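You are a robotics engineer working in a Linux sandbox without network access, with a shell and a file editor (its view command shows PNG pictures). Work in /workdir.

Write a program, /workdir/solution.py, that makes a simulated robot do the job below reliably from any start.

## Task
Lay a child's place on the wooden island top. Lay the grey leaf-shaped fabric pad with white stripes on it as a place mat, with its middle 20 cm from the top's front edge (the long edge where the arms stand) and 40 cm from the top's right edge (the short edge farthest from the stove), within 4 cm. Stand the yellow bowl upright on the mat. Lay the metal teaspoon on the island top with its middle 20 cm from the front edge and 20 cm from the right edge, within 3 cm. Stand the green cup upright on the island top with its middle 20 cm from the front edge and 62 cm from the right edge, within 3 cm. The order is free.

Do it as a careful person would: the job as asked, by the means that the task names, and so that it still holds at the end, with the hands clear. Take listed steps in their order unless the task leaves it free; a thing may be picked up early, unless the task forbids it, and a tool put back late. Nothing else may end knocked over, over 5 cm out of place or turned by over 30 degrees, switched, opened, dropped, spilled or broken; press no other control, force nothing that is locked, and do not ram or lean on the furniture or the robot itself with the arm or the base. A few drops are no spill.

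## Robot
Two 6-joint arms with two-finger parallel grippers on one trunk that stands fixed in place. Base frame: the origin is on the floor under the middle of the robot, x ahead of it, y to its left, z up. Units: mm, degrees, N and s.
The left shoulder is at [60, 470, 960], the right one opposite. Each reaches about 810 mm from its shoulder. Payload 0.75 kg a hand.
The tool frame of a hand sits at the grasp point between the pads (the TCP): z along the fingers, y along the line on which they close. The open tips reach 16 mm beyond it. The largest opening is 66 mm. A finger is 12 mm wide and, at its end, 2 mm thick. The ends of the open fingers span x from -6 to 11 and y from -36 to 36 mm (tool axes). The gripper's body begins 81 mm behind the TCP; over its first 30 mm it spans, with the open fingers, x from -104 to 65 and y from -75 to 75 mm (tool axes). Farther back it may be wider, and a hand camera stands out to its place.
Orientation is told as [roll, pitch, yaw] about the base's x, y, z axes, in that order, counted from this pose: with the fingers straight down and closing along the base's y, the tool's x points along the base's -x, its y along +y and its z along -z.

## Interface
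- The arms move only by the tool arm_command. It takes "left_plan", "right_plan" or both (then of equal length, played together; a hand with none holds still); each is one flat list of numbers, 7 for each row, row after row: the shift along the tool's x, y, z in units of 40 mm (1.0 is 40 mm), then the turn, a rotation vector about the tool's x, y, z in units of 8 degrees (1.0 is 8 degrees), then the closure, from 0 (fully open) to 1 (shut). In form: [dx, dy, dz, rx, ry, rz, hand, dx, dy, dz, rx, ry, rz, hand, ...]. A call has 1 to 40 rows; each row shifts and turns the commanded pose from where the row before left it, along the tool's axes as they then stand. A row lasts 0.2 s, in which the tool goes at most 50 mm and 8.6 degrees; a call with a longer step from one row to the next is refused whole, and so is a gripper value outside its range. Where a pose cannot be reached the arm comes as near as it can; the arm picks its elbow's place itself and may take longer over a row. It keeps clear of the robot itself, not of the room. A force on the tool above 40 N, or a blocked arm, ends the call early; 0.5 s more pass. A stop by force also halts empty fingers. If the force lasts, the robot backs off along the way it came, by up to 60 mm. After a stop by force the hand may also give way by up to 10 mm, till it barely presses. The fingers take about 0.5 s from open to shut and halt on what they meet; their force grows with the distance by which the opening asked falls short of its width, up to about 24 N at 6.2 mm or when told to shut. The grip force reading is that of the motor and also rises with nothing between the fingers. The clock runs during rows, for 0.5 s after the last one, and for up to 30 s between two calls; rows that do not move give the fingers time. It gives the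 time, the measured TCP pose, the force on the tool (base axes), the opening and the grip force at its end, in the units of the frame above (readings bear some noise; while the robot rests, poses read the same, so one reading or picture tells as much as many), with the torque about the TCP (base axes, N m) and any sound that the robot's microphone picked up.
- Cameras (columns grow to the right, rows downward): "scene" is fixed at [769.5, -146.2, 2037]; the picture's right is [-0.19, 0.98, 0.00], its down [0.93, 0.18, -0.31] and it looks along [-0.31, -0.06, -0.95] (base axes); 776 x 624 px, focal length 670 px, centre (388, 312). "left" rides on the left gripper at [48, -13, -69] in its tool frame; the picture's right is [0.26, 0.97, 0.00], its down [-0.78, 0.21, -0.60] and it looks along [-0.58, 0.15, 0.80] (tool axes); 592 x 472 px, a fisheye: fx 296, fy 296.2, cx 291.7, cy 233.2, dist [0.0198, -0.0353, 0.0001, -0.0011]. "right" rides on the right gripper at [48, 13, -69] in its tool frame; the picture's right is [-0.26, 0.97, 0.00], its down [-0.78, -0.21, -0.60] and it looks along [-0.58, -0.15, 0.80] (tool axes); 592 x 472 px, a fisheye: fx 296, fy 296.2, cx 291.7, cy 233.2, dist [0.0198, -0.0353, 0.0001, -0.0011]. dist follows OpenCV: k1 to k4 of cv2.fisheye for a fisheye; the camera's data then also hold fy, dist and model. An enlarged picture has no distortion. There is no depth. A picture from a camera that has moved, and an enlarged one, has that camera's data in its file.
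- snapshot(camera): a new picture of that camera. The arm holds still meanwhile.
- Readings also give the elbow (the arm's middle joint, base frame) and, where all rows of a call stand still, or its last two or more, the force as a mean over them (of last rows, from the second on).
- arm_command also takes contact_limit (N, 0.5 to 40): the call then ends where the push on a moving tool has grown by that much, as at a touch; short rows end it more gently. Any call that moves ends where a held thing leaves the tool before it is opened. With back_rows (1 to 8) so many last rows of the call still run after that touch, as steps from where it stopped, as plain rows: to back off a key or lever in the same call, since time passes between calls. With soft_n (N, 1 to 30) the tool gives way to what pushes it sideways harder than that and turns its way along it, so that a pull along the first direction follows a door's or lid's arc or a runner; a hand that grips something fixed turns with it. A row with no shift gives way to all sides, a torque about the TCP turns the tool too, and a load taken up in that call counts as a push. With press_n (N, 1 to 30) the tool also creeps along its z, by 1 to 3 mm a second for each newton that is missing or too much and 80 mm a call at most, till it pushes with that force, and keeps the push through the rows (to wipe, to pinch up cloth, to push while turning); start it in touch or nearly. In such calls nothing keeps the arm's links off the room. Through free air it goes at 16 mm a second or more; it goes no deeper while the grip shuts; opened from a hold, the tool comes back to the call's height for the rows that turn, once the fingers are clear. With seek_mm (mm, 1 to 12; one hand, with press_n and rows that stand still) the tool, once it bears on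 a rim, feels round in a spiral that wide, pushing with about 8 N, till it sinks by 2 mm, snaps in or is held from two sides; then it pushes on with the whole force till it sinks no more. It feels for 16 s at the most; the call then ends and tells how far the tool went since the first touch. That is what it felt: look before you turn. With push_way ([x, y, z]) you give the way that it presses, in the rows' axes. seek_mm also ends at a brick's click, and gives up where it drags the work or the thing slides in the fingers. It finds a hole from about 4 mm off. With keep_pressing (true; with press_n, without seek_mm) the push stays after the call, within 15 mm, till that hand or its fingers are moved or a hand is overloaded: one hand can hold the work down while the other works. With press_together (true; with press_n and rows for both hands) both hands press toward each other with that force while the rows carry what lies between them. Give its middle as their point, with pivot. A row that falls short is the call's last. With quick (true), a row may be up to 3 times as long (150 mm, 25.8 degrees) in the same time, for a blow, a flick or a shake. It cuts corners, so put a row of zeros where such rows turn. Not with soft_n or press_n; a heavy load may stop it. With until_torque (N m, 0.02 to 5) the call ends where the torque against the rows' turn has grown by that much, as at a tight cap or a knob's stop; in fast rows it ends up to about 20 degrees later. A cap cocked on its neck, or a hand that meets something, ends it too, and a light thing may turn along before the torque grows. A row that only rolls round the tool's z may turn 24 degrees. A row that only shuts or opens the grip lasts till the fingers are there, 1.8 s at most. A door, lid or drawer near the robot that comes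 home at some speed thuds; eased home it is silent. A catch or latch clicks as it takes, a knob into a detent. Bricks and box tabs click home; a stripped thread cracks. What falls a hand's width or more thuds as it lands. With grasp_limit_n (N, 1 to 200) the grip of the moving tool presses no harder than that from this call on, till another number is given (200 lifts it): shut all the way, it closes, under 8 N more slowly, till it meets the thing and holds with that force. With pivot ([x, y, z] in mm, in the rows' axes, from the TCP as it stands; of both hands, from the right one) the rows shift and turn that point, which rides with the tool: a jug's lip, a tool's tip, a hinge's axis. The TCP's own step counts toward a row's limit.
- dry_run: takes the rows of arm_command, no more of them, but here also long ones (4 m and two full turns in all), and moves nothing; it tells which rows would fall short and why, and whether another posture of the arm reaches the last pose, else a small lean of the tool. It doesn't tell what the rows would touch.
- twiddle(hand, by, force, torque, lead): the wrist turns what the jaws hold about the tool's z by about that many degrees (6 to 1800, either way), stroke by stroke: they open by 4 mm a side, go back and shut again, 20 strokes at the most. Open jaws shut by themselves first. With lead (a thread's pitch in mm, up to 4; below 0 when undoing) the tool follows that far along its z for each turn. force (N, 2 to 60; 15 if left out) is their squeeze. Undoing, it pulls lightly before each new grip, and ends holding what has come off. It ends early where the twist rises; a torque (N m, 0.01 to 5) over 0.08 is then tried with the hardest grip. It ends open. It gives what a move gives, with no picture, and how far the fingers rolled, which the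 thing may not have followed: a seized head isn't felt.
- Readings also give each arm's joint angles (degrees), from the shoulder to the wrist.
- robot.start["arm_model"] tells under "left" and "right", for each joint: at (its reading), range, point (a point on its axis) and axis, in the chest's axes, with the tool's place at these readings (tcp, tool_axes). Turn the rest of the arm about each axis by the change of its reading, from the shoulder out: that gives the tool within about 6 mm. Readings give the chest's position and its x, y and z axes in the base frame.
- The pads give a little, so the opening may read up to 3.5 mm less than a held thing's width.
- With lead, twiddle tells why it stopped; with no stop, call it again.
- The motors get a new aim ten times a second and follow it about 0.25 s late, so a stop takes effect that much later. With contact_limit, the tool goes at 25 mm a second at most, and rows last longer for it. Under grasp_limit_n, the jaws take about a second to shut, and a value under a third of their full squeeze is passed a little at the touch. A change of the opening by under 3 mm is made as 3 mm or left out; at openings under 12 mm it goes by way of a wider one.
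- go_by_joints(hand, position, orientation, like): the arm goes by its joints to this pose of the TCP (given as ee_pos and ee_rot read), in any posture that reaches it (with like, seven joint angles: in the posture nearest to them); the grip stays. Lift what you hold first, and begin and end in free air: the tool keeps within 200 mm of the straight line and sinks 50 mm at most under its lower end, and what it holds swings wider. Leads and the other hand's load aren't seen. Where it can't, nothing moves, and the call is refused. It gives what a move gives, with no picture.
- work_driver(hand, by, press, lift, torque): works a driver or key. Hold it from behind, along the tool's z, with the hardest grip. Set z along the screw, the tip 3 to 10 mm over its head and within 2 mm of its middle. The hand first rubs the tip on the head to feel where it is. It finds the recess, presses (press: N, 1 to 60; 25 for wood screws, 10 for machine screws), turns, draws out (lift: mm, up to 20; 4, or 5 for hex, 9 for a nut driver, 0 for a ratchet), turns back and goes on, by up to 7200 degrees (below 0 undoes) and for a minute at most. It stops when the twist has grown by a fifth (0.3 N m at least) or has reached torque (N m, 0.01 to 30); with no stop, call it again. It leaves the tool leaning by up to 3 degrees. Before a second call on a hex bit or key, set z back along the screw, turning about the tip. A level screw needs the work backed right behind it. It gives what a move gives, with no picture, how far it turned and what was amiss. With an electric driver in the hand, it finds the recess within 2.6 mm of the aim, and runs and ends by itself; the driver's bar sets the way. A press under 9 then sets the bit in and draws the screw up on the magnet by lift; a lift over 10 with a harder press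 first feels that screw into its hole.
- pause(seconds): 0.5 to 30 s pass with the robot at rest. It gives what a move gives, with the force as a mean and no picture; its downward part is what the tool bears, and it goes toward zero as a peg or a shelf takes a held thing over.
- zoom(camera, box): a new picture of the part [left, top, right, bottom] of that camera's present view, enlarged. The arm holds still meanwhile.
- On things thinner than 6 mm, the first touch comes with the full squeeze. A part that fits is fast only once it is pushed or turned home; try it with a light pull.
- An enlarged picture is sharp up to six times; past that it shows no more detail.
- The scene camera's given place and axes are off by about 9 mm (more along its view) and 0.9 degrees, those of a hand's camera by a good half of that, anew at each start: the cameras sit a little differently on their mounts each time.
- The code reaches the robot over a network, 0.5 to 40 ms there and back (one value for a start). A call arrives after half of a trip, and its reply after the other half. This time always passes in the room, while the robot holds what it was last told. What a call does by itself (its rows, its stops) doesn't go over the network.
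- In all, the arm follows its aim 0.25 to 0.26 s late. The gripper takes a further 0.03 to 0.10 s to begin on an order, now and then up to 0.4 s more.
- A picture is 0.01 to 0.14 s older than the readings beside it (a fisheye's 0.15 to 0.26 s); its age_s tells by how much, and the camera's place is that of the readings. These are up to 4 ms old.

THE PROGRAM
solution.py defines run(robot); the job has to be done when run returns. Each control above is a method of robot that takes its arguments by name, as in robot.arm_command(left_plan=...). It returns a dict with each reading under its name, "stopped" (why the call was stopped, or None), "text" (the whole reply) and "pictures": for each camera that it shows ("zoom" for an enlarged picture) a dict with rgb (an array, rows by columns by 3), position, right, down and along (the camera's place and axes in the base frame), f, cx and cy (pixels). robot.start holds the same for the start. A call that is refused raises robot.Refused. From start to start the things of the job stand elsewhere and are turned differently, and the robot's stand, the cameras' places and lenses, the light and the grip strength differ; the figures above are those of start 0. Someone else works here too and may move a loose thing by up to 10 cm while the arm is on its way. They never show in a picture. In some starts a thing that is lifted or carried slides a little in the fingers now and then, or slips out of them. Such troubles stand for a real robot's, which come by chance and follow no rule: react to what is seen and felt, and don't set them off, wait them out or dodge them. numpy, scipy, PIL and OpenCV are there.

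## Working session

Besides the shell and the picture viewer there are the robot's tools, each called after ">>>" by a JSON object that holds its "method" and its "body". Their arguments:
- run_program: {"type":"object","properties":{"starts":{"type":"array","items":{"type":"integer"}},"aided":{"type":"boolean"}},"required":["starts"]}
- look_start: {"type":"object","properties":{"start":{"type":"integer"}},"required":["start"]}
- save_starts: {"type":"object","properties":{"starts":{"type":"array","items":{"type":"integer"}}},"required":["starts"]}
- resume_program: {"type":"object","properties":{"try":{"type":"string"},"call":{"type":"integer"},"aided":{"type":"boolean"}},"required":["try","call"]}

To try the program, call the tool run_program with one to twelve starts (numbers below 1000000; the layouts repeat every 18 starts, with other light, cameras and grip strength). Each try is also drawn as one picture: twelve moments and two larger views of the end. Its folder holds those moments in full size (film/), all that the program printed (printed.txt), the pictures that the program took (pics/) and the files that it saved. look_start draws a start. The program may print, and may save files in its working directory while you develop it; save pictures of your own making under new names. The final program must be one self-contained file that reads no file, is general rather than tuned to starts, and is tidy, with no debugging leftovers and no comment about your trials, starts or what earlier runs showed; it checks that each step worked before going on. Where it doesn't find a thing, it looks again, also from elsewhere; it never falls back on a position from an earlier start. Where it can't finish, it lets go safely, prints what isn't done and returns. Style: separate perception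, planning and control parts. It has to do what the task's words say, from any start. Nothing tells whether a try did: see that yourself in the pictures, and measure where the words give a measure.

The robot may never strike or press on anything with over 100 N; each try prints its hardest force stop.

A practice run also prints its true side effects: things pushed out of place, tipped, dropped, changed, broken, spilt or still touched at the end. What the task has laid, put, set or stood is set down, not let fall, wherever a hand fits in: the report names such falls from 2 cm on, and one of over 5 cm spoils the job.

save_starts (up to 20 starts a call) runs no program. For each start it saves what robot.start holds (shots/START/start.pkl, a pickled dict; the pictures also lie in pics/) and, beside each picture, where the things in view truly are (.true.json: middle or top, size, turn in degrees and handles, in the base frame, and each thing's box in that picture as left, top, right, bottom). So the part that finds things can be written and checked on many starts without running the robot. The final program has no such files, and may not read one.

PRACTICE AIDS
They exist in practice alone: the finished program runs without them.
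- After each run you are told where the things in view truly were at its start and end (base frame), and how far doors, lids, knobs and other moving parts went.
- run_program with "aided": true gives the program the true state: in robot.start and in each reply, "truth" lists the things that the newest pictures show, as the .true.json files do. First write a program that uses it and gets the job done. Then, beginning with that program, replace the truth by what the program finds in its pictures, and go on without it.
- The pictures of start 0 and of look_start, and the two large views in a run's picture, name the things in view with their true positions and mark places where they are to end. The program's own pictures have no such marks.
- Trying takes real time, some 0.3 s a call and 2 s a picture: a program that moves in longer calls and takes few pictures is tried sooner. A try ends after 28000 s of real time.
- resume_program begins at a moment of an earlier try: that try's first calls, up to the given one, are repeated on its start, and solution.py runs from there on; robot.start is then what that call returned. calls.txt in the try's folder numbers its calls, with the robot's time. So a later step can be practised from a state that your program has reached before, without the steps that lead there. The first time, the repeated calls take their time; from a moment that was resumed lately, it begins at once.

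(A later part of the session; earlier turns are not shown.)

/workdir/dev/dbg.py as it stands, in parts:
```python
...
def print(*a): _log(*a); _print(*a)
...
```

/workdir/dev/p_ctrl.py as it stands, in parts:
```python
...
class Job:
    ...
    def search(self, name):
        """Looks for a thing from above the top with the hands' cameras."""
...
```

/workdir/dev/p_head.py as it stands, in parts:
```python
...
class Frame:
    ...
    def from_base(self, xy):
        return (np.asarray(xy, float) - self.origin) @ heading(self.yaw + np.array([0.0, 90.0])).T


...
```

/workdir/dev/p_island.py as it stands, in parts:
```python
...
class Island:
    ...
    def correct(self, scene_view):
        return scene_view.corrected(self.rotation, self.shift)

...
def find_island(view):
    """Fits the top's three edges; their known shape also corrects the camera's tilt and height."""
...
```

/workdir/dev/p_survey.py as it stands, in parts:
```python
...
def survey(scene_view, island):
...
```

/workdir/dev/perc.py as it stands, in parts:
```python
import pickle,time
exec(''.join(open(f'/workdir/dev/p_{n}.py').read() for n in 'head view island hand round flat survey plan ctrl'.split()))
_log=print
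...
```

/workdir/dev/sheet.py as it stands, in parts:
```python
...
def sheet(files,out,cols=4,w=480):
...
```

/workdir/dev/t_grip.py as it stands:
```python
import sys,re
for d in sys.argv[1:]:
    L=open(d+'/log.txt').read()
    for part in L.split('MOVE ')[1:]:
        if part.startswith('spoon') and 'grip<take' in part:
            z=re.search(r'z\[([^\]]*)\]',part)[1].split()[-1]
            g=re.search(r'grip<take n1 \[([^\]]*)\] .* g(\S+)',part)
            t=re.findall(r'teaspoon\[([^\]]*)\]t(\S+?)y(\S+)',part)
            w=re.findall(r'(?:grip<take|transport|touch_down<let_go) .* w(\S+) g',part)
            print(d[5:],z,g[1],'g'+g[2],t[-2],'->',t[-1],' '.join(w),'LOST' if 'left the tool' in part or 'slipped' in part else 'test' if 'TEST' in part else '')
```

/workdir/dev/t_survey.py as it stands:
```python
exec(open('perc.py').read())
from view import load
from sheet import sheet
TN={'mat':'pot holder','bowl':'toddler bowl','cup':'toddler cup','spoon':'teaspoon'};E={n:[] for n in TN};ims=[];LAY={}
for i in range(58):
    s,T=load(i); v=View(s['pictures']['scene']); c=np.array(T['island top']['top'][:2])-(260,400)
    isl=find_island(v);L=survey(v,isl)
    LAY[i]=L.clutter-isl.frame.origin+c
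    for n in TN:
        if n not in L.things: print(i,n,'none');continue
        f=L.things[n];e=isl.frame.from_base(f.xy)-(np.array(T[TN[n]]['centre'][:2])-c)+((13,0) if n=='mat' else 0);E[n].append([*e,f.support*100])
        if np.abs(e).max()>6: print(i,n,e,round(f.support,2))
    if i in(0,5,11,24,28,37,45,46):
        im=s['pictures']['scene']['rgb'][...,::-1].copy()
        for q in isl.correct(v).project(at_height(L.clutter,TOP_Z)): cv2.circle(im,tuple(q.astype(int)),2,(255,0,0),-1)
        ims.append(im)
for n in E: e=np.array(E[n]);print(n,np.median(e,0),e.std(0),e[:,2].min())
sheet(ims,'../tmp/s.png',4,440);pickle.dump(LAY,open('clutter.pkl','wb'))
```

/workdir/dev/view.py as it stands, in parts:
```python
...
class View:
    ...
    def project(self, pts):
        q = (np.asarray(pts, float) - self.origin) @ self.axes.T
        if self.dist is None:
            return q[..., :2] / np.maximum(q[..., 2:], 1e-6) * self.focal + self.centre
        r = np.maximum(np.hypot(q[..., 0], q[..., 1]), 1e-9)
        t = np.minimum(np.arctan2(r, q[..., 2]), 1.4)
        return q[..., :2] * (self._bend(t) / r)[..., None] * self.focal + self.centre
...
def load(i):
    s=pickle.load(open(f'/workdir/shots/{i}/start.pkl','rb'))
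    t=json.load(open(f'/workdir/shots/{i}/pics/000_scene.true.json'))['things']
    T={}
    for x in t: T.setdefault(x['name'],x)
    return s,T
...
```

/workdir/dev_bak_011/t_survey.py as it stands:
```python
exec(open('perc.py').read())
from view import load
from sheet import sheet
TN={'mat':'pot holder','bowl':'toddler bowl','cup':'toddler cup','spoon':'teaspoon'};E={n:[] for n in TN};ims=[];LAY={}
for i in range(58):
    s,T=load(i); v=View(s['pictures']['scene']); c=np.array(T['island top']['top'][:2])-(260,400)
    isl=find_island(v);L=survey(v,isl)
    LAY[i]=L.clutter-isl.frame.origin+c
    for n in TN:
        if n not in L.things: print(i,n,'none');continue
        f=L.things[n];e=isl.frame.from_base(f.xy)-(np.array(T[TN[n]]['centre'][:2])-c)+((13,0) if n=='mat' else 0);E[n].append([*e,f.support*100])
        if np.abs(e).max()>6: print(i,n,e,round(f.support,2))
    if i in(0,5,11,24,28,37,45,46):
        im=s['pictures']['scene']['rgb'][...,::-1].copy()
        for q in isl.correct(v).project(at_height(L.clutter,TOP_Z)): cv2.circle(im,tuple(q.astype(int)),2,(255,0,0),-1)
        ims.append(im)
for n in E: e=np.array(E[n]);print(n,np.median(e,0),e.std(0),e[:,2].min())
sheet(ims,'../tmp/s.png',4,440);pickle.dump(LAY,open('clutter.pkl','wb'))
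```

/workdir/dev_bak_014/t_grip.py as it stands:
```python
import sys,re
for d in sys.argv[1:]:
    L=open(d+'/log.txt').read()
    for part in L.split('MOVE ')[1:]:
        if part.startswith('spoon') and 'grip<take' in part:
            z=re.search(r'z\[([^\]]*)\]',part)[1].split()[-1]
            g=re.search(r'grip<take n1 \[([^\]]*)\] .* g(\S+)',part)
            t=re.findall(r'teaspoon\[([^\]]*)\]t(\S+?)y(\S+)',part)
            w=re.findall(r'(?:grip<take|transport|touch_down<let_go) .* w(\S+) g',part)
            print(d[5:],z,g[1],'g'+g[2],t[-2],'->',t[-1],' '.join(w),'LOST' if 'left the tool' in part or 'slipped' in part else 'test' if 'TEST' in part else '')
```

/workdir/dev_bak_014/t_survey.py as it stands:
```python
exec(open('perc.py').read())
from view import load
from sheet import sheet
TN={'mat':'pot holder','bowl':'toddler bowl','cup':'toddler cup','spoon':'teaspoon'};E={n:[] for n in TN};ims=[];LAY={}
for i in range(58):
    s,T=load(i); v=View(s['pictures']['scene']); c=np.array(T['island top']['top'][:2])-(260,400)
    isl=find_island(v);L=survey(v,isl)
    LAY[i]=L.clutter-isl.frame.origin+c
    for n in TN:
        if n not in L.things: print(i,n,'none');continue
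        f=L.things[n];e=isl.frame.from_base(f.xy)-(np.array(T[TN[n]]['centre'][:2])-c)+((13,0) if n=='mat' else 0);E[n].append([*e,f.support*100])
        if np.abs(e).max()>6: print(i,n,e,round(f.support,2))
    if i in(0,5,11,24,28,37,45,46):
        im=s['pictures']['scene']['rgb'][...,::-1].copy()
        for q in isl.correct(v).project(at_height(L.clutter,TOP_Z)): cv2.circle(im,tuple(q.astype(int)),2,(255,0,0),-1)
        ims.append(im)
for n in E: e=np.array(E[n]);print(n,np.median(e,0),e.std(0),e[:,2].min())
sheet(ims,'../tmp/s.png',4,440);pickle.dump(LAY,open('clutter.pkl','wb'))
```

```bash
cd /workdir/dev; python3 t_grip.py ../runs/01[1-4]_start* | cut -c1-220; time python3 t_survey.py
```

```text
ns/011_start10 -10. 295.4, -259.1, 921.8 g30.9 ('301,-265,912', '0', '90') -> ('445,-197,912', '18', '-1') 4.7 4.7 4.7 4.7 4.7 4.7 4.7 4.7 4.7 4.7 4.7 4.7 
ns/011_start11 -10. 279.7, -369.9, 922.0 g33.1 ('283,-381,912', '0', '90') -> ('445,-280,912', '13', '0') 4.6 4.6 4.6 4.6 4.6 4.6 4.6 4.6 4.6 4.6 4.6 4.6 
ns/011_start12 -10. 339.8, -281.4, 920.9 g27.0 ('336,-277,912', '18', '89') -> ('456,-235,912', '13', '21') 5.0 5.0 5.0 5.0 5.0 5.0 5.0 5.0 5.0 1.8 1.8 1.8 1.8 1.8 
ns/011_start13 -10. 353.3, -306.7, 922.0 g32.3 ('356,-314,912', '0', '90') -> ('427,-302,912', '13', '42') 4.7 4.7 4.7 4.7 4.7 4.7 4.7 0.0 LOST
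ns/011_start13 -10. 424.7, -297.0, 922.2 g32.8 ('427,-302,912', '13', '42') -> ('496,-302,912', '13', '-13') 4.7 4.7 4.7 4.7 4.7 4.7 4.7 4.7 4.7 4.7 1.2 1.6 
ns/011_start14 -10. 347.3, -246.5, 921.1 g33.2 ('342,-237,912', '0', '90') -> ('515,-248,912', '0', '0') 5.6 5.6 5.6 5.6 5.6 5.6 5.6 5.6 5.6 5.6 5.6 5.6 
ns/011_start14 -9.7 512.9, -251.4, 923.0 g33.0 ('515,-248,912', '0', '0') -> ('498,-238,912', '13', '1') 5.0 5.0 5.0 5.0 5.0 5.0 5.0 5.0 5.0 5.0 5.0 5.0 5.0 
ns/011_start4 -10. 279.7, -171.2, 922.6 g33.2 ('287,-175,912', '0', '90') -> ('438,-194,912', '13', '-16') 4.6 4.6 4.6 4.6 4.6 4.6 4.6 4.6 4.6 4.6 1.9 1.9 
ns/011_start7 -10. 351.0, -277.0, 920.8 g33.4 ('348,-270,912', '0', '90') -> ('510,-246,912', '5', '-3') 5.4 5.4 5.4 5.4 5.4 5.4 5.4 5.4 5.4 5.4 5.4 5.4 
ns/011_start9 -10. 287.7, -219.6, 919.6 g20.8 ('282,-218,912', '0', '90') -> ('463,-241,912', '13', '0') 5.3 5.3 5.3 5.3 5.3 5.3 5.3 5.3 5.3 5.3 5.3 5.3 
ns/012_start10 -10. 294.2, -259.3, 921.7 g31.3 ('301,-265,912', '0', '90') -> ('443,-204,912', '13', '-11') 4.7 4.7 4.7 4.7 4.7 4.7 4.7 4.7 4.7 4.7 1.6 1.6 
ns/012_start14 -10. 346.9, -245.8, 921.2 g32.7 ('342,-237,912', '0', '90') -> ('513,-247,912', '5', '0') 5.6 5.6 5.6 5.6 5.6 5.6 5.6 5.6 5.6 5.6 5.6 5.6 
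ns/012_start14 -9.7 511.2, -252.0, 923.5 g32.8 ('513,-247,912', '5', '0') -> ('500,-243,912', '18', '1') 5.0 5.0 5.0 5.0 5.0 5.0 5.0 5.0 5.0 5.0 5.0 5.0 5.0 
ns/012_start15 -10. 328.0, -344.6, 921.5 g33.1 ('331,-348,912', '0', '90') -> ('443,-249,912', '13', '-15') 4.5 4.5 4.5 4.5 4.7 4.7 4.6 4.6 4.6 4.6 1.6 1.6 
ns/012_start16 -10. 276.7, -205.5, 922.9 g26.7 ('282,-210,912', '0', '90') -> ('444,-184,912', '13', '-2') 4.8 4.8 4.8 4.8 4.8 4.8 4.8 4.8 4.8 4.8 4.8 4.8 
ns/012_start17 -10. 288.5, -174.6, 920.5 g33.0 ('284,-167,912', '0', '90') -> ('462,-245,912', '5', '-2') 5.6 5.6 5.6 5.6 5.6 5.6 5.6 5.6 5.6 5.6 5.6 5.6 5.6 
ns/012_start7 -10. 378.4, -331.4, 921.1 g32.9 ('377,-326,912', '18', '94') -> ('506,-245,912', '18', '-2') 5.2 5.2 5.0 5.0 5.0 5.0 5.0 5.0 5.0 5.0 5.2 5.2 
ns/013_start18 -10. 361.7, -288.6, 921.9 g22.9 ('365,-296,912', '0', '90') -> ('381,-301,912', '5', '80') 4.8 4.8 4.8 4.8 4.8 16.6 test
ns/013_start18 -10. 378.4, -292.8, 921.8 g22.3 ('381,-301,912', '5', '80') -> ('494,-286,912', '13', '2') 4.8 4.8 4.8 4.8 4.8 4.8 4.8 4.8 4.8 4.8 4.8 4.8 
ns/013_start22 -10. 279.7, -171.8, 922.9 g33.1 ('287,-175,912', '0', '90') -> ('334,-189,913', '176', '61') 4.6 4.6 4.6 4.6 4.6 16.6 test
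ns/013_start22 -10. 323.8, -189.6, 922.8 g32.9 ('334,-189,913', '176', '61') -> ('447,-189,913', '176', '1') 5.2 5.2 5.2 5.2 5.2 5.2 5.2 5.2 5.2 5.2 5.2 5.2 
ns/013_start23 -10. 353.9, -315.8, 921.8 g21.0 ('353,-323,912', '5', '90') -> ('382,-317,912', '18', '74') 5.2 5.2 5.2 5.2 5.2 16.2 test
ns/013_start23 -10. 384.2, -311.7, 921.2 g20.8 ('382,-317,912', '18', '74') -> ('503,-239,912', '18', '3') 4.9 4.9 4.9 4.9 4.9 4.9 4.9 4.9 4.9 4.9 4.9 4.9 
ns/013_start26 -10. 311.3, -312.7, 921.4 g24.4 ('313,-318,912', '0', '90') -> ('356,-279,912', '0', '62') 5.1 5.1 5.1 5.1 5.1 5.1 16.2 test
ns/013_start26 -10. 357.0, -274.2, 921.6 g25.1 ('356,-279,912', '0', '62') -> ('448,-186,912', '0', '2') 5.1 5.1 5.1 5.1 5.1 5.1 5.1 5.1 5.1 5.1 5.1 5.1 
ns/013_start27 -10. 287.5, -221.0, 919.6 g32.9 ('282,-218,912', '0', '90') -> ('412,-243,912', '13', '22') 5.3 5.3 5.3 5.3 5.3 5.3 5.3 5.3 16.3 test
ns/013_start27 -10. 416.8, -243.9, 920.0 g32.7 ('412,-243,912', '13', '22') -> ('453,-245,912', '5', '-1') 5.0 5.0 5.0 5.0 5.0 5.0 5.0 5.0 5.0 5.0 5.0 5.0 
ns/013_start29 -10. 279.9, -367.6, 922.1 g27.0 ('283,-381,912', '0', '90') -> ('294,-375,912', '13', '84') 4.4 4.4 4.4 4.4 16.5 test
ns/013_start29 -10. 289.7, -362.3, 921.9 g27.2 ('294,-375,912', '13', '84') -> ('442,-286,912', '18', '-3') 4.6 4.6 4.6 4.6 4.6 4.6 4.6 4.6 4.6 4.6 4.4 4.4 
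ns/013_start30 -10. 301.2, -216.4, 920.9 g32.9 ('296,-214,912', '0', '90') -> ('409,-235,912', '13', '21') 4.9 4.9 4.9 4.9 4.9 4.9 4.9 4.9 16.0 test
ns/013_start30 -10. 415.6, -238.3, 920.7 g32.6 ('409,-235,912', '13', '21') -> ('451,-240,912', '0', '-1') 4.8 4.8 4.8 4.8 4.8 4.8 4.8 4.8 4.8 4.8 4.8 4.8 
ns/014_start21 -9.7 286.2, -398.9, 921.6 g28.9 ('289,-389,912', '0', '90') -> ('345,-338,912', '13', '55') 5.5 5.5 5.3 5.3 5.3 5.3 0.0 LOST
ns/014_start21 -10. 346.9, -342.9, 921.1 g29.4 ('345,-338,912', '13', '55') -> ('342,-346,912', '0', '59') 5.1 5.1 0.0 LOST
ns/014_start21 -9.7 338.1, -356.0, 921.8 g28.8 ('342,-346,912', '0', '59') -> ('454,-245,912', '3', '1') 5.7 5.7 5.7 5.7 5.7 5.7 5.7 5.7 5.7 5.7 5.7 5.7 
ns/014_start23 -9. 343.0, -277.6, 923.8 g20.9 ('341,-272,912', '0', '90') -> ('508,-246,912', '0', '0') 5.6 5.6 5.6 5.6 5.6 5.6 5.6 5.6 5.6 5.6 5.6 5.6 
ns/014_start24 -10. 328.8, -393.5, 921.5 g33.0 ('324,-379,912', '0', '90') -> ('469,-257,912', '5', '-2') 5.8 5.8 5.8 5.8 5.8 5.8 5.8 5.8 5.8 5.8 5.8 5.8 5.8 5.8 
ns/014_start24 -10. 474.6, -260.6, 920.6 g33.1 ('469,-257,912', '5', '-2') -> ('455,-249,912', '18', '25') 4.5 4.5 0.0 LOST
ns/014_start28 -9.7 297.7, -254.7, 924.9 g27.1 ('301,-265,912', '0', '90') -> ('436,-185,912', '13', '-10') 4.4 4.4 4.4 4.4 4.4 4.4 4.4 4.4 4.4 4.4 1.5 1.5 1.5 
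ns/014_start37 -10. 325.6, -248.8, 922.3 g31.3 ('332,-256,912', '0', '90') -> ('501,-232,912', '0', '179') 4.7 4.7 4.7 4.7 4.7 4.7 4.7 4.7 4.7 4.7 4.7 4.7 
ns/014_start45 -9.7 292.5, -288.7, 920.3 g33.5 ('290,-275,912', '0', '90') -> ('460,-254,912', '5', '-2') 5.7 5.7 5.7 5.7 5.7 5.7 5.7 5.7 5.5 5.5 5.5 5.5 
ns/014_start45 -10. 464.9, -256.6, 919.9 g33.2 ('460,-254,912', '5', '-2') -> ('449,-238,912', '13', '1') 4.4 4.4 4.4 4.4 4.4 4.4 4.4 4.4 4.4 4.4 4.4 4.4 4.4 
ns/014_start5 -9. 343.6, -280.6, 923.5 g22.7 ('341,-272,912', '0', '90') -> ('510,-244,912', '0', '1') 5.6 5.6 5.6 5.6 5.6 5.6 5.6 5.5 5.5 5.5 5.5 5.5 
ns/014_start52 -9. 325.6, -287.0, 926.7 g32.7 ('327,-290,912', '18', '88') -> ('447,-176,912', '0', '-1') 4.8 4.8 4.8 4.8 4.8 4.8 4.8 4.8 4.8 4.8 4.8 4.8 4.8 
16 spoon [-4.6 23. ] 0.6
20 spoon [-68.4  29.7] 0.49
39 spoon [-26.1 516.7] 0.49
51 spoon none
mat [ 0.3 -0.2 83.3] [1.6 2.1 5.5] 72.5
bowl [ -0.4   1.2 100. ] [0.6 1.1 9.8] 35.7565011820331
cup [ -1.8   2.2 100. ] [1.  1.3 8.2] 62.5
spoon [-0.4  1.4 71.5] [ 9.6 67.7  7.9] 46.80076837539673
real	2m24.397s
user	2m21.405s
sys	0m2.173s
```

```bash
cd /workdir/dev; cat perc.py view.py sheet.py; cat > t_s4.py <<'EOF'
exec(open('perc.py').read())
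from view import load
from sheet import sheet
ims=[]
for i in (16,20,39,51):
    s,T=load(i); v=View(s['pictures']['scene']); c=np.array(T['island top']['top'][:2])-(260,400)
    isl=find_island(v);L=survey(v,isl); f=L.things.get('spoon')
    print(i,f and (isl.frame.from_base(f.xy)-(np.array(T['teaspoon']['centre'][:2])-c),f.support,f.yaw))
    im=s['pictures']['scene']['rgb'][...,::-1].copy()
    if f: cv2.circle(im,tuple(isl.correct(v).project(f.foot).astype(int)),4,(0,0,255),-1)
    ims.append(im)
sheet(ims,'/workdir/tmp/s.png',2,700)
EOF
cp t_s4.py ../dev_bak_014/; (cd ../dev_bak_014; sed -i 's#/workdir/dev/#/workdir/dev_bak_014/#g' perc.py; python3 t_s4.py); python3 t_s4.py
```

```text
import pickle,time
exec(''.join(open(f'/workdir/dev/p_{n}.py').read() for n in 'head view island hand round flat survey plan ctrl'.split()))
_log=print
np.set_printoptions(precision=1,suppress=True,linewidth=200)
import cv2, numpy as np, pickle, json
from scipy.spatial.transform import Rotation
class View:
    def __init__(self, pic):
        self.rgb = np.ascontiguousarray(pic["rgb"])
        self.origin = np.array(pic["position"], float)
        axes = np.array([pic["right"], pic["down"], pic["along"]], float)
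        u, _, vt = np.linalg.svd(axes)
        self.axes = u @ vt
        self.focal = np.array([pic["f"], pic.get("fy", pic["f"])], float)
        self.centre = np.array([pic["cx"], pic["cy"]], float)
        self.dist = np.array(pic["dist"], float) if pic.get("model") == "fisheye" else None
    def _bend(self, t):
        return t * np.polyval([*self.dist[::-1], 1.0], t * t)
    def project(self, pts):
        q = (np.asarray(pts, float) - self.origin) @ self.axes.T
        if self.dist is None:
            return q[..., :2] / np.maximum(q[..., 2:], 1e-6) * self.focal + self.centre
        r = np.maximum(np.hypot(q[..., 0], q[..., 1]), 1e-9)
        t = np.minimum(np.arctan2(r, q[..., 2]), 1.4)
        return q[..., :2] * (self._bend(t) / r)[..., None] * self.focal + self.centre
    def rays(self, px):
        q = (np.asarray(px, float) - self.centre) / self.focal
        r = np.maximum(np.hypot(q[..., 0], q[..., 1]), 1e-9)
        if self.dist is None: t = np.arctan(r)
        else:
            grid = np.linspace(0, 1.4, 200); t = np.interp(r, self._bend(grid), grid)
        return np.concatenate([q * (np.sin(t) / r)[..., None], np.cos(t)[..., None]], -1) @ self.axes
    def on_plane(self, px, z):
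        d = self.rays(px)
        return (self.origin + d * ((z - self.origin[2]) / d[..., 2:]))[..., :2]
def load(i):
    s=pickle.load(open(f'/workdir/shots/{i}/start.pkl','rb'))
    t=json.load(open(f'/workdir/shots/{i}/pics/000_scene.true.json'))['things']
    T={}
    for x in t: T.setdefault(x['name'],x)
    return s,T
def ortho(v,x0,x1,y0,y1,z,res):
    X,Y=np.meshgrid(np.arange(x0,x1,res),np.arange(y0,y1,res),indexing='ij')
    px=v.project(np.stack([X,Y,np.full_like(X,z,dtype=float)],-1)).astype(np.float32)
    return cv2.remap(v.rgb,px[...,0],px[...,1],cv2.INTER_LINEAR)
import sys,cv2,glob,numpy as np
def sheet(files,out,cols=4,w=480):
    ims=[]
    for f in files:
        im=cv2.imread(f) if isinstance(f,str) else f
        im=cv2.resize(im,(w,int(w*0.8)),interpolation=cv2.INTER_AREA)
        if isinstance(f,str): cv2.putText(im,f.split('/')[-1][:-4],(5,18),0,.6,(0,0,255),2)
        ims.append(im)
    while len(ims)%cols: ims.append(ims[0]*0)
    cv2.imwrite(out,np.vstack([np.hstack(ims[i:i+cols]) for i in range(0,len(ims),cols)]))
if __name__=='__main__':
    sheet(sys.argv[4:],sys.argv[1],int(sys.argv[2]),int(sys.argv[3]))
16 (array([-4.2, 23.1]), 0.6071365475654602, np.float64(98.0))
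20 (array([-67.5,  15.4]), 0.4090947210788727, np.float64(-89.0))
39 (array([-28.7, 544.6]), 0.2905707359313965, np.float64(-83.0))
51 (array([-68.7, 494.4]), 0.38830307126045227, np.float64(87.0))
16 (array([-4.6, 23. ]), 0.6018314957618713, np.float64(98.0))
20 (array([-68.4,  29.7]), 0.49030953645706177, np.float64(-87.0))
39 (array([-26.1, 516.7]), 0.49109065532684326, np.float64(-83.0))
51 None
```

View /workdir/tmp/s.png

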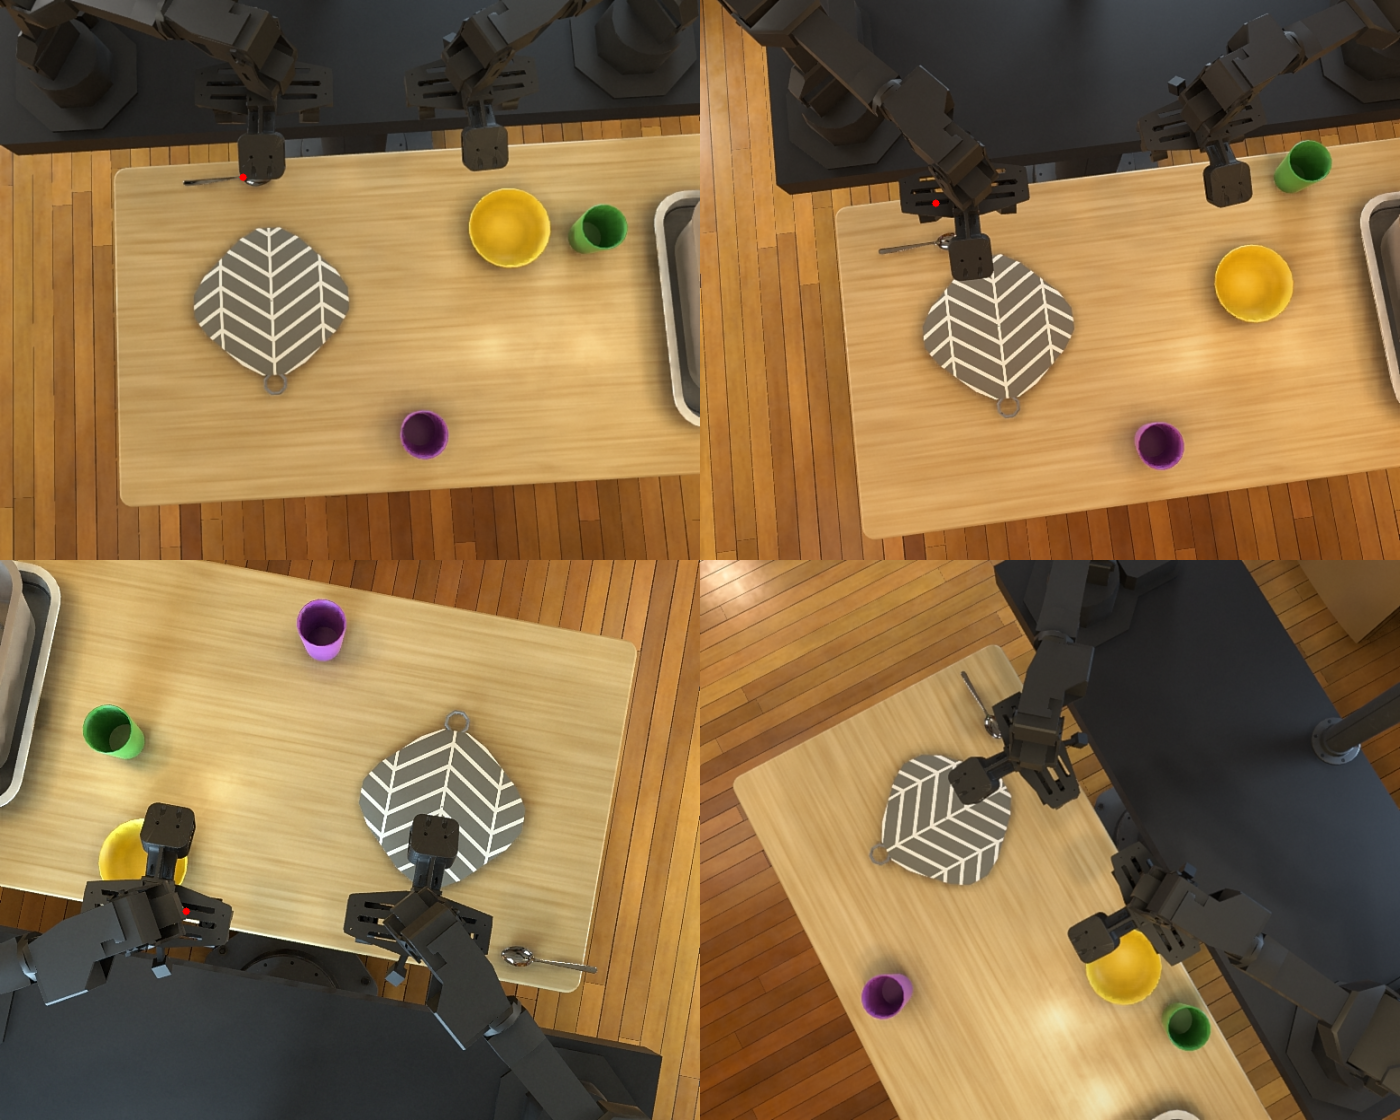

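>>> {"method": "run_program", "body": {"starts": [13,21,24,39,10,15,4,12], "aided": true}}

```text
start 13: the program ran to its end; ended at 229 s after 153 calls; force stops 0; side effects: none; picture: runs/015_start13/film.png
truly, at the start (base frame, mm): pot holder middle [541.0, -249.0, 914.0], turned 90.0 degrees; island top top [560.0, -90.0, 905.0], turned 90.0 degrees; toddler bowl middle [443.0, 110.0, 928.0], turned -173.0 degrees; teaspoon middle [356.0, -314.0, 912.0], turned 90.0 degrees; toddler cup middle [347.0, 230.0, 948.0], turned -96.0 degrees; baby bottle middle [492.0, 415.0, 980.0], turned -30.0 degrees
truly, at the end (base frame, mm): pot holder middle [509.0, -86.0, 914.0], turned 90.0 degrees; island top top [560.0, -90.0, 905.0], turned 90.0 degrees; toddler bowl middle [490.0, -81.0, 945.0], turned -171.0 degrees; teaspoon middle [495.0, -286.0, 912.0], turned 1.0 degrees; toddler cup middle [505.0, 124.0, 948.0], turned -99.0 degrees; baby bottle middle [492.0, 415.0, 980.0], turned -30.0 degrees
Done: the mat is 6 mm from its goal.
Done: the bowl is 10 mm from its goal.
Done: the cup is 7 mm from its goal.
Done: the spoon is 6 mm from its goal.

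start 21: the program ran to its end; ended at 217 s after 138 calls; force stops 0; side effects: none; picture: runs/015_start21/film.png
truly, at the start (base frame, mm): pot holder middle [490.0, -200.0, 914.0], turned 90.0 degrees; island top top [510.0, -40.0, 905.0], turned 90.0 degrees; toddler bowl middle [323.0, 189.0, 928.0], turned -137.0 degrees; teaspoon middle [289.0, -389.0, 912.0], turned 90.0 degrees; toddler cup middle [487.0, 259.0, 948.0], turned 42.0 degrees; toddler cup middle [680.0, 10.0, 948.0], turned 90.0 degrees; baby bottle middle [442.0, 465.0, 980.0], turned -30.0 degrees
truly, at the end (base frame, mm): pot holder middle [458.0, -34.0, 915.0], turned 90.0 degrees; island top top [510.0, -40.0, 905.0], turned 90.0 degrees; toddler bowl middle [437.0, -54.0, 944.0], turned 174.0 degrees; teaspoon middle [449.0, -241.0, 912.0], turned 1.0 degrees; toddler cup middle [456.0, 174.0, 948.0], turned -48.0 degrees; baby bottle middle [442.0, 465.0, 980.0], turned -30.0 degrees
Starting over with the spoon: the right arm stopped (stopped in row 5 (right hand): the held thing left the tool; the commanded pose is now the measured one).
Done: the mat is 6 mm from its goal.
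Done: the bowl is 20 mm from its goal.
Done: the cup is 5 mm from its goal.
Done: the spoon is 2 mm from its goal.

start 24: the program ran to its end; ended at 242 s after 157 calls; force stops 0; side effects: none; picture: runs/015_start24/film.png
truly, at the start (base frame, mm): pot holder middle [490.0, -200.0, 914.0], turned 90.0 degrees; island top top [510.0, -40.0, 905.0], turned 90.0 degrees; toddler bowl middle [403.0, 168.0, 928.0], turned -1.0 degrees; teaspoon middle [324.0, -379.0, 912.0], turned 90.0 degrees; toddler cup middle [433.0, 281.0, 948.0], turned -16.0 degrees; baby bottle middle [442.0, 465.0, 980.0], turned -30.0 degrees; toddler cup middle [680.0, 10.0, 948.0], turned 90.0 degrees
truly, at the end (base frame, mm): pot holder middle [465.0, -37.0, 914.0], turned 90.0 degrees; island top top [510.0, -40.0, 905.0], turned 90.0 degrees; toddler bowl middle [451.0, -55.0, 944.0], turned -1.0 degrees; teaspoon middle [451.0, -245.0, 912.0], turned -1.0 degrees; toddler cup middle [455.0, 174.0, 948.0], turned -20.0 degrees; baby bottle middle [442.0, 465.0, 980.0], turned -30.0 degrees
Starting over with the bowl: the bowl isn't where it was.
Done: the mat is 3 mm from its goal.
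Done: the bowl is 18 mm from its goal.
Done: the cup is 2 mm from its goal.
Done: the spoon is 5 mm from its goal.

start 39: the program ran to its end; ended at 185 s after 118 calls; force stops 0; side effects: none; picture: runs/015_start39/film.png
truly, at the start (base frame, mm): pot holder middle [490.0, -200.0, 914.0], turned 90.0 degrees; island top top [510.0, -40.0, 905.0], turned 90.0 degrees; toddler bowl middle [323.0, 189.0, 928.0], turned -137.0 degrees; teaspoon middle [289.0, -389.0, 912.0], turned 90.0 degrees; toddler cup middle [487.0, 259.0, 948.0], turned 42.0 degrees; baby bottle middle [442.0, 465.0, 980.0], turned -30.0 degrees; toddler cup middle [680.0, 10.0, 948.0], turned 90.0 degrees
truly, at the end (base frame, mm): pot holder middle [459.0, -39.0, 914.0], turned 90.0 degrees; island top top [510.0, -40.0, 905.0], turned 90.0 degrees; toddler bowl middle [453.0, -43.0, 945.0], turned -128.0 degrees; teaspoon middle [455.0, -247.0, 912.0], turned 1.0 degrees; toddler cup middle [453.0, 178.0, 948.0], turned 41.0 degrees; baby bottle middle [442.0, 465.0, 980.0], turned -30.0 degrees
Done: the mat is 6 mm from its goal.
Done: the bowl is 12 mm from its goal.
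Done: the cup is 2 mm from its goal.
Done: the spoon is 10 mm from its goal.

start 10: the program ran to its end; ended at 203 s after 131 calls; force stops 0; side effects: none; picture: runs/015_start10/film.png
truly, at the start (base frame, mm): pot holder middle [491.0, -149.0, 914.0], turned 90.0 degrees; island top top [510.0, 10.0, 905.0], turned 90.0 degrees; toddler bowl middle [340.0, 200.0, 928.0], turned 90.0 degrees; teaspoon middle [301.0, -265.0, 912.0], turned 90.0 degrees; toddler cup middle [314.0, 330.0, 948.0], turned -165.0 degrees; toddler cup middle [680.0, 60.0, 948.0], turned 90.0 degrees
truly, at the end (base frame, mm): pot holder middle [470.0, 11.0, 915.0], turned 87.0 degrees; island top top [510.0, 10.0, 905.0], turned 90.0 degrees; toddler bowl middle [451.0, 13.0, 946.0], turned 91.0 degrees; teaspoon middle [447.0, -194.0, 912.0], turned -1.0 degrees; toddler cup middle [452.0, 219.0, 948.0], turned -164.0 degrees; baby bottle middle [442.0, 515.0, 980.0], turned -30.0 degrees
Starting over with the bowl: the bowl isn't where it was.
Starting over with the bowl: the bowl isn't where it was.
Done: the mat is 7 mm from its goal.
Done: the bowl is 7 mm from its goal.
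Done: the cup is 9 mm from its goal.
Done: the spoon is 4 mm from its goal.

start 15: the program ran to its end; ended at 178 s after 117 calls; force stops 0; side effects: none; picture: runs/015_start15/film.png
truly, at the start (base frame, mm): pot holder middle [491.0, -199.0, 914.0], turned 90.0 degrees; island top top [510.0, -40.0, 905.0], turned 90.0 degrees; toddler bowl middle [340.0, 150.0, 928.0], turned 90.0 degrees; teaspoon middle [331.0, -348.0, 912.0], turned 90.0 degrees; toddler cup middle [303.0, 272.0, 948.0], turned 176.0 degrees; baby bottle middle [442.0, 465.0, 980.0], turned -30.0 degrees
truly, at the end (base frame, mm): pot holder middle [456.0, -40.0, 914.0], turned 90.0 degrees; island top top [510.0, -40.0, 905.0], turned 90.0 degrees; toddler bowl middle [447.0, -40.0, 946.0], turned 12.0 degrees; teaspoon middle [444.0, -235.0, 912.0], turned 1.0 degrees; toddler cup middle [457.0, 184.0, 948.0], turned -176.0 degrees; baby bottle middle [442.0, 465.0, 980.0], turned -30.0 degrees
Done: the mat is 7 mm from its goal.
Done: the bowl is 4 mm from its goal.
Done: the cup is 7 mm from its goal.
Done: the spoon is 8 mm from its goal.

start 4: the program ran to its end; ended at 205 s after 133 calls; force stops 0; side effects: none; picture: runs/015_start4/film.png
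truly, at the start (base frame, mm): pot holder middle [490.0, -150.0, 914.0], turned 90.0 degrees; island top top [510.0, 10.0, 905.0], turned 90.0 degrees; toddler bowl middle [383.0, 211.0, 928.0], turned -161.0 degrees; teaspoon middle [287.0, -175.0, 912.0], turned 90.0 degrees; toddler cup middle [345.0, 342.0, 948.0], turned 106.0 degrees; baby bottle middle [442.0, 515.0, 980.0], turned -30.0 degrees; toddler cup middle [680.0, 60.0, 948.0], turned 90.0 degrees
truly, at the end (base frame, mm): pot holder middle [461.0, 16.0, 914.0], turned 89.0 degrees; island top top [510.0, 10.0, 905.0], turned 90.0 degrees; toddler bowl middle [448.0, 8.0, 945.0], turned 150.0 degrees; teaspoon middle [439.0, -189.0, 912.0], turned -1.0 degrees; toddler cup middle [452.0, 233.0, 948.0], turned 113.0 degrees; baby bottle middle [442.0, 515.0, 980.0], turned -30.0 degrees
Starting over with the bowl: the bowl isn't where it was.
Starting over with the bowl: the bowl isn't where it was.
Done: the mat is 3 mm from its goal.
Done: the bowl is 8 mm from its goal.
Done: the cup is 3 mm from its goal.
Done: the spoon is 8 mm from its goal.

start 12: the program ran to its end; ended at 190 s after 123 calls; force stops 0; side effects: none; picture: runs/015_start12/film.png
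truly, at the start (base frame, mm): pot holder middle [490.0, -200.0, 914.0], turned 90.0 degrees; island top top [510.0, -40.0, 905.0], turned 90.0 degrees; toddler bowl middle [381.0, 161.0, 928.0], turned 96.0 degrees; teaspoon middle [296.0, -214.0, 912.0], turned 90.0 degrees; toddler cup middle [394.0, 290.0, 948.0], turned -87.0 degrees
truly, at the end (base frame, mm): pot holder middle [456.0, -37.0, 914.0], turned 87.0 degrees; island top top [510.0, -40.0, 905.0], turned 90.0 degrees; toddler bowl middle [447.0, -33.0, 946.0], turned 70.0 degrees; teaspoon middle [458.0, -243.0, 912.0], turned -1.0 degrees; toddler cup middle [448.0, 180.0, 948.0], turned -105.0 degrees; baby bottle middle [442.0, 465.0, 980.0], turned -30.0 degrees
Starting over with the bowl: the bowl isn't where it was.
Done: the mat is 5 mm from its goal.
Done: the bowl is 9 mm from its goal.
Done: the cup is 2 mm from its goal.
Done: the spoon is 11 mm from its goal.
```

```bash
cd /workdir/dev; python3 t_grip.py ../runs/015_start* | cut -c1-220; python3 summ.py -h ../runs/015_start*
```

```text
ns/015_start10 -10. 294.8, -259.7, 921.8 g16.9 ('301,-265,912', '0', '90') -> ('447,-194,912', '18', '-1') 5.2 5.2 4.9 4.9 4.9 4.9 4.9 4.9 4.9 4.9 4.9 4.9 
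ns/015_start12 -10. 301.1, -217.7, 920.9 g14.1 ('296,-214,912', '0', '90') -> ('458,-243,912', '18', '-1') 5.4 5.4 5.4 5.4 5.4 5.4 5.4 5.4 5.4 5.4 5.4 5.4 5.4 
ns/015_start13 -10. 353.5, -307.3, 922.2 g14.8 ('356,-314,912', '0', '90') -> ('495,-286,912', '13', '1') 5.0 5.0 5.0 5.0 5.0 5.0 5.0 5.0 5.0 5.0 5.0 5.0 
ns/015_start15 -10. 329.5, -343.5, 921.3 g14.8 ('331,-348,912', '0', '90') -> ('444,-235,912', '13', '1') 5.1 5.1 5.1 5.1 5.1 5.1 5.1 5.1 5.1 5.1 5.1 5.1 
ns/015_start21 -10. 287.0, -394.6, 920.9 g15.1 ('289,-389,912', '0', '90') -> ('296,-394,912', '2', '86') 5.5 5.5 5.5 0.0 LOST
ns/015_start21 -10. 297.4, -394.0, 921.0 g15.2 ('296,-394,912', '2', '86') -> ('449,-241,912', '0', '1') 5.3 5.3 5.3 5.3 5.3 5.3 5.3 5.3 5.3 5.3 5.3 5.3 
ns/015_start24 -10. 327.4, -394.5, 921.5 g14.2 ('324,-379,912', '0', '90') -> ('468,-259,912', '0', '-3') 6.4 6.4 6.4 6.4 6.1 6.1 6.1 6.1 6.1 6.1 6.1 6.1 6.1 
ns/015_start24 -10. 473.9, -263.5, 920.4 g32.6 ('468,-259,912', '0', '-3') -> ('451,-245,912', '18', '-1') 4.5 5.1 5.1 5.1 5.1 5.1 5.1 5.1 5.1 5.1 5.1 5.1 5.1 
ns/015_start39 -10. 288.8, -396.2, 920.9 g14.2 ('289,-389,912', '0', '90') -> ('455,-247,912', '0', '1') 5.7 5.7 5.7 5.7 5.7 5.7 5.7 5.7 5.7 5.7 5.8 5.8 5.8 
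ns/015_start4 -10. 279.5, -171.5, 922.8 g14.5 ('287,-175,912', '0', '90') -> ('439,-189,912', '18', '-1') 4.9 4.9 4.9 4.9 4.9 4.9 4.9 4.9 4.9 4.9 4.9 4.9 
== ../runs/015_start10
  @3 mat/r (-21,2|.59) (-18,-6|.42)
  @17 bowl/l (-21,2|.96) !Starting over with the bowl: the bowl isn't where it was.
  @21 bowl/l (-22,5|.99) (-12,10|.96) [bowl MOVED [-28 -49   0] @27 d120->88] (-4,9|.71) !Starting over with the bowl: the bowl isn't where it was.
  @31 bowl/l (-21,4|.96) (-10,9|.92) (-5,10|.83) h34t4d0 h47t6d0 h38t5d0 h36t6d0 h37t5d0 h37t5d0 h36t5d0
  @66 cup/l (-9,-16|.92) (-6,-11|.88) (-7,-10|.88) h12t2d0 h19t1d0 h16t2d0 h16t2d0 h16t2d0 h15t2d0 h15t2d0
  @101 spoon/r (-7,9|.77) (-5,6|.74) (-4,6|.75)
  end: bowl on mat [-19   2  31] tilts {'mat': '88', 'bowl': '7', 'spoon': '18', 'cup': '0'}
== ../runs/015_start12
  @3 mat/r (-8,-13|.60) (-14,-11|.40)
  @18 bowl/l (2,13|.99) !Starting over with the bowl: the bowl isn't where it was.
  @22 bowl/l (3,13|.00) (4,9|.92) (4,7|.83) h27t4d0 h34t5d0 h43t5d0 h40t6d0 h39t6d0 h37t6d0 h40t6d0
  @57 cup/l (-2,10|.00) (-2,8|.92) (-1,7|.88) h13t1d0 h20t1d0 h18t1d0 h18t1d0 h17t1d0 h17t1d0 h16t1d0
  @92 spoon/r (10,-4|.79) (6,-3|.74) (4,-2|.67)
  end: bowl on mat [-9  4 32] tilts {'mat': '89', 'bowl': '6', 'spoon': '18', 'cup': '0'}
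== ../runs/015_start13
  @3 mat/r (-18,3|.60) (-16,-2|.40)
  @17 spoon/r (-2,8|.81) (-2,8|.76) (-2,8|.70)
  @47 bowl/l (-14,-2|.00) (-11,3|.92) (-9,4|.88) h15t4d0 h17t4d0 h17t4d0 h18t4d0 h19t4d0 h21t4d0 h24t4d0
  @82 bowl/r (-4,4|.96) (-3,3|.83) (-2,3|.71) h30t1d0 h24t1d0 h24t1d0 h31t1d0 h32t1d0 h33t1d0 h33t1d0
  @118 cup/l (-12,-10|.00) (-9,-6|.00) (-8,-4|.83) h16t4d0 h27t4d0 h19t4d0 h19t4d0 h18t4d0 h17t4d0 h17t4d0
  end: bowl on mat [-19   5  31] tilts {'mat': '88', 'bowl': '7', 'spoon': '13', 'cup': '0'}
== ../runs/015_start15
  @3 mat/r (-22,-2|.52) (-21,-7|.38)
  @17 bowl/l (-3,0|.00) (-3,-0|.00) (-2,0|.83) h29t6d0 h38t6d0 h40t5d0 h39t6d0 h37t5d0 h36t5d0 h38t6d0
  @52 cup/l (0,2|.00) (-0,1|.92) (-1,0|.83) h14t2d0 h19t2d0 h17t2d0 h18t2d0 h17t2d0 h16t2d0 h17t2d0
  @87 spoon/r (-2,3|.79) (-1,4|.75) (-1,3|.77)
  end: bowl on mat [-9  0 32] tilts {'mat': '89', 'bowl': '4', 'spoon': '13', 'cup': '0'}
== ../runs/015_start21
  @3 mat/r (-18,-13|.51) (-22,-14|.28)
  @17 cup/l (4,-10|.00) (3,-8|.96) (2,-7|.88) h13t2d0 h16t2d0 h16t2d0 h19t2d0 h16t2d0 h16t2d0 h16t3d0
  @52 bowl/l (-8,-11|.00) (-5,-7|.96) (-5,-7|.92) h36t6d0 h46t6d0 h38t6d0 h37t5d0 h36t5d0 h32t2d0 h34t2d0
  @87 spoon/r (5,-12|.60) (1,-5|.59) (0,-4|.61) <102 _follow2<transport:stopped in row 5 (right hand): the held thing left the tool; the commanded pose is now the measured one> !Starting over with the spoon: the right arm stopped (stopped in row 5 (right hand): the held thing left the tool; the commanded pose is now the measured one).
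  @108 spoon/r (5,-11|.64) (2,0|.61) (0,-2|.61)
  end: bowl on mat [-21 -20  29] tilts {'mat': '88', 'bowl': '7', 'spoon': '0', 'cup': '0'}
== ../runs/015_start24
  @3 mat/r (-6,-19|.58) (-11,-14|.28)
  @17 bowl/l (-13,-18|.00) [bowl MOVED [-55 -39   0] @21 d200->77] (-4,-6|.88) !Starting over with the bowl: the bowl isn't where it was.
  @25 bowl/l (-9,-18|.75) (-5,-9|.83) (-6,-6|.92) h30t3d0 h40t1d1 h30t1d2 h31t1d2 h30t1d1 h29t1d0 h26t1d0
  @60 cup/l (-2,-22|.00) (-2,-17|.92) (-3,-15|.83) h16t2d0 h22t2d0 h17t2d0 h17t2d0 h17t2d0 h17t2d0 h17t3d0
  @95 spoon/r (10,-20|.70) (4,-15|.69) (2,-15|.60)
  @126 spoon/r (13,-12|.70) (6,-4|.72) (7,-3|.61)
  end: bowl on mat [-14 -18  30] tilts {'mat': '91', 'bowl': '6', 'spoon': '18', 'cup': '0'}
== ../runs/015_start39
  @3 mat/r (-18,-15|.54) (-22,-14|.35)
  @17 bowl/l (1,-10|.78) (1,-5|.83) (0,-3|.75) h34t5d0 h43t6d0 h40t6d0 h39t6d0 h39t6d0 h39t6d0 h39t6d0
  @52 cup/l (-1,-9|.00) (-2,-7|.92) (-2,-6|.83) h16t1d0 h20t1d0 h20t1d0 h17t1d0 h14t1d0 h15t1d0 h16t1d0
  @87 spoon/r (5,-7|.59) (2,-6|.63) (1,-4|.62)
  end: bowl on mat [-6 -4 31] tilts {'mat': '92', 'bowl': '7', 'spoon': '0', 'cup': '0'}
== ../runs/015_start4
  @3 mat/r (-25,2|.56) (-21,-10|.38)
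  @17 bowl/l (10,-6|.00) [bowl MOVED [-54   1   0] @21 d205->84] (3,-9|.96) !Starting over with the bowl: the bowl isn't where it was.
  @25 bowl/l (10,-7|.96) (4,-6|.92) !Starting over with the bowl: the bowl isn't where it was.
  @33 bowl/l (9,-10|.99) (2,-9|.92) (1,-8|.83) h24t3d0 h32t2d0 h31t2d0 h31t2d0 h33t1d0 h33t2d0 h32t2d0
  @68 cup/l (8,1|.00) (5,-0|.92) (4,-1|.88) h11t3d0 h19t3d0 h16t3d0 h15t3d0 h13t3d0 h16t3d0 h16t3d0
  @103 spoon/r (-12,6|.77) (-7,3|.72) (-6,3|.73)
  end: bowl on mat [-13  -8  31] tilts {'mat': '92', 'bowl': '6', 'spoon': '18', 'cup': '0'}
```

```bash
cd /workdir/dev; python3 - <<'EOF'
import glob,re,os,numpy as np
R=set()
for d in sorted(glob.glob('../runs/0*_start*')):
    f=d+'/log.txt' if os.path.exists(d+'/log.txt') else d+'/printed.txt'
    if not os.path.exists(f): continue
    for l in open(f):
        if re.match(r'  \.\d+ scene',l):
            m=re.search(r'holder\[([^\]]*)\]t(\S+?)y(\S+)',l); b=re.search(r'bowl\[([^\]]*)\]t(\S+?)y(\S+)',l)
            if m and b:
                p=np.array(eval(m[1])); q=np.array(eval(b[1]))
                if q[2]>935: R.add((*map(int,q-p),int(q[2]),int(b[2]),d[8:]))
S={}
for r in sorted(R): S[r[5]]=r
for r in sorted(S.values(),key=lambda r:r[4]): print(r)
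EOF
python3 summ.py ../runs/0*_start* 2>/dev/null | grep -o '\[[a-z]* MOVED[^@]*@[0-9]* d[0-9>-]*' | awk '{print $1}' | sort | uniq -c
```

```text
(-14, -1, 32, 946, 4, '009_start7')
(-9, 0, 32, 946, 4, '015_start15')
(-7, -1, 31, 945, 5, '012_start14')
(-4, 0, 31, 945, 5, '012_start16')
(-29, -1, 29, 944, 6, '013_start29')
(-15, -17, 30, 944, 6, '014_start21')
(-14, -18, 30, 944, 6, '015_start24')
(-13, -10, 31, 945, 6, '008_start1')
(-13, -8, 31, 945, 6, '015_start4')
(-13, -7, 31, 945, 6, '011_start4')
(-12, 3, 32, 946, 6, '009_start5')
(-11, 3, 32, 946, 6, '011_start9')
(-11, 6, 31, 945, 6, '014_start5')
(-10, 2, 32, 946, 6, '011_start12')
(-9, 4, 32, 946, 6, '015_start12')
(-8, 4, 32, 946, 6, '013_start18')
(-8, 6, 31, 945, 6, '009_start2')
(-7, 0, 31, 945, 6, '011_start14')
(-5, -1, 31, 945, 6, '011_start7')
(-4, -1, 31, 945, 6, '012_start15')
(-31, -3, 29, 944, 7, '011_start10')
(-5, -4, 31, 945, 7, '013_start26')
(-28, -12, 29, 944, 7, '009_start6')
(-28, -5, 29, 944, 7, '012_start10')
(-27, 6, 29, 944, 7, '008_start2')
(-23, -12, 29, 944, 7, '008_start3')
(-22, -9, 30, 945, 7, '014_start24')
(-21, -20, 29, 944, 7, '015_start21')
(-21, -3, 30, 945, 7, '014_start28')
(-20, -10, 30, 945, 7, '014_start45')
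(-20, -7, 30, 945, 7, '014_start23')
(-20, -6, 30, 945, 7, '013_start23')
(-19, -12, 29, 944, 7, '013_start27')
(-19, 2, 31, 946, 7, '015_start10')
(-19, 5, 31, 945, 7, '015_start13')
(-17, -7, 30, 945, 7, '014_start52')
(-17, 2, 31, 946, 7, '011_start11')
(-16, 6, 31, 945, 7, '011_start13')
(-12, -7, 31, 945, 7, '013_start22')
(-11, -8, 31, 945, 7, '012_start17')
(-1, -21, 29, 943, 7, '013_start21')
(-8, -2, 32, 946, 7, '008_start0')
(-6, -4, 31, 945, 7, '015_start39')
(-5, -8, 31, 945, 7, '014_start37')
(-4, -3, 31, 945, 7, '009_start8')
(-2, -8, 31, 945, 7, '013_start30')
(-2, -4, 31, 945, 7, '012_start7')
```

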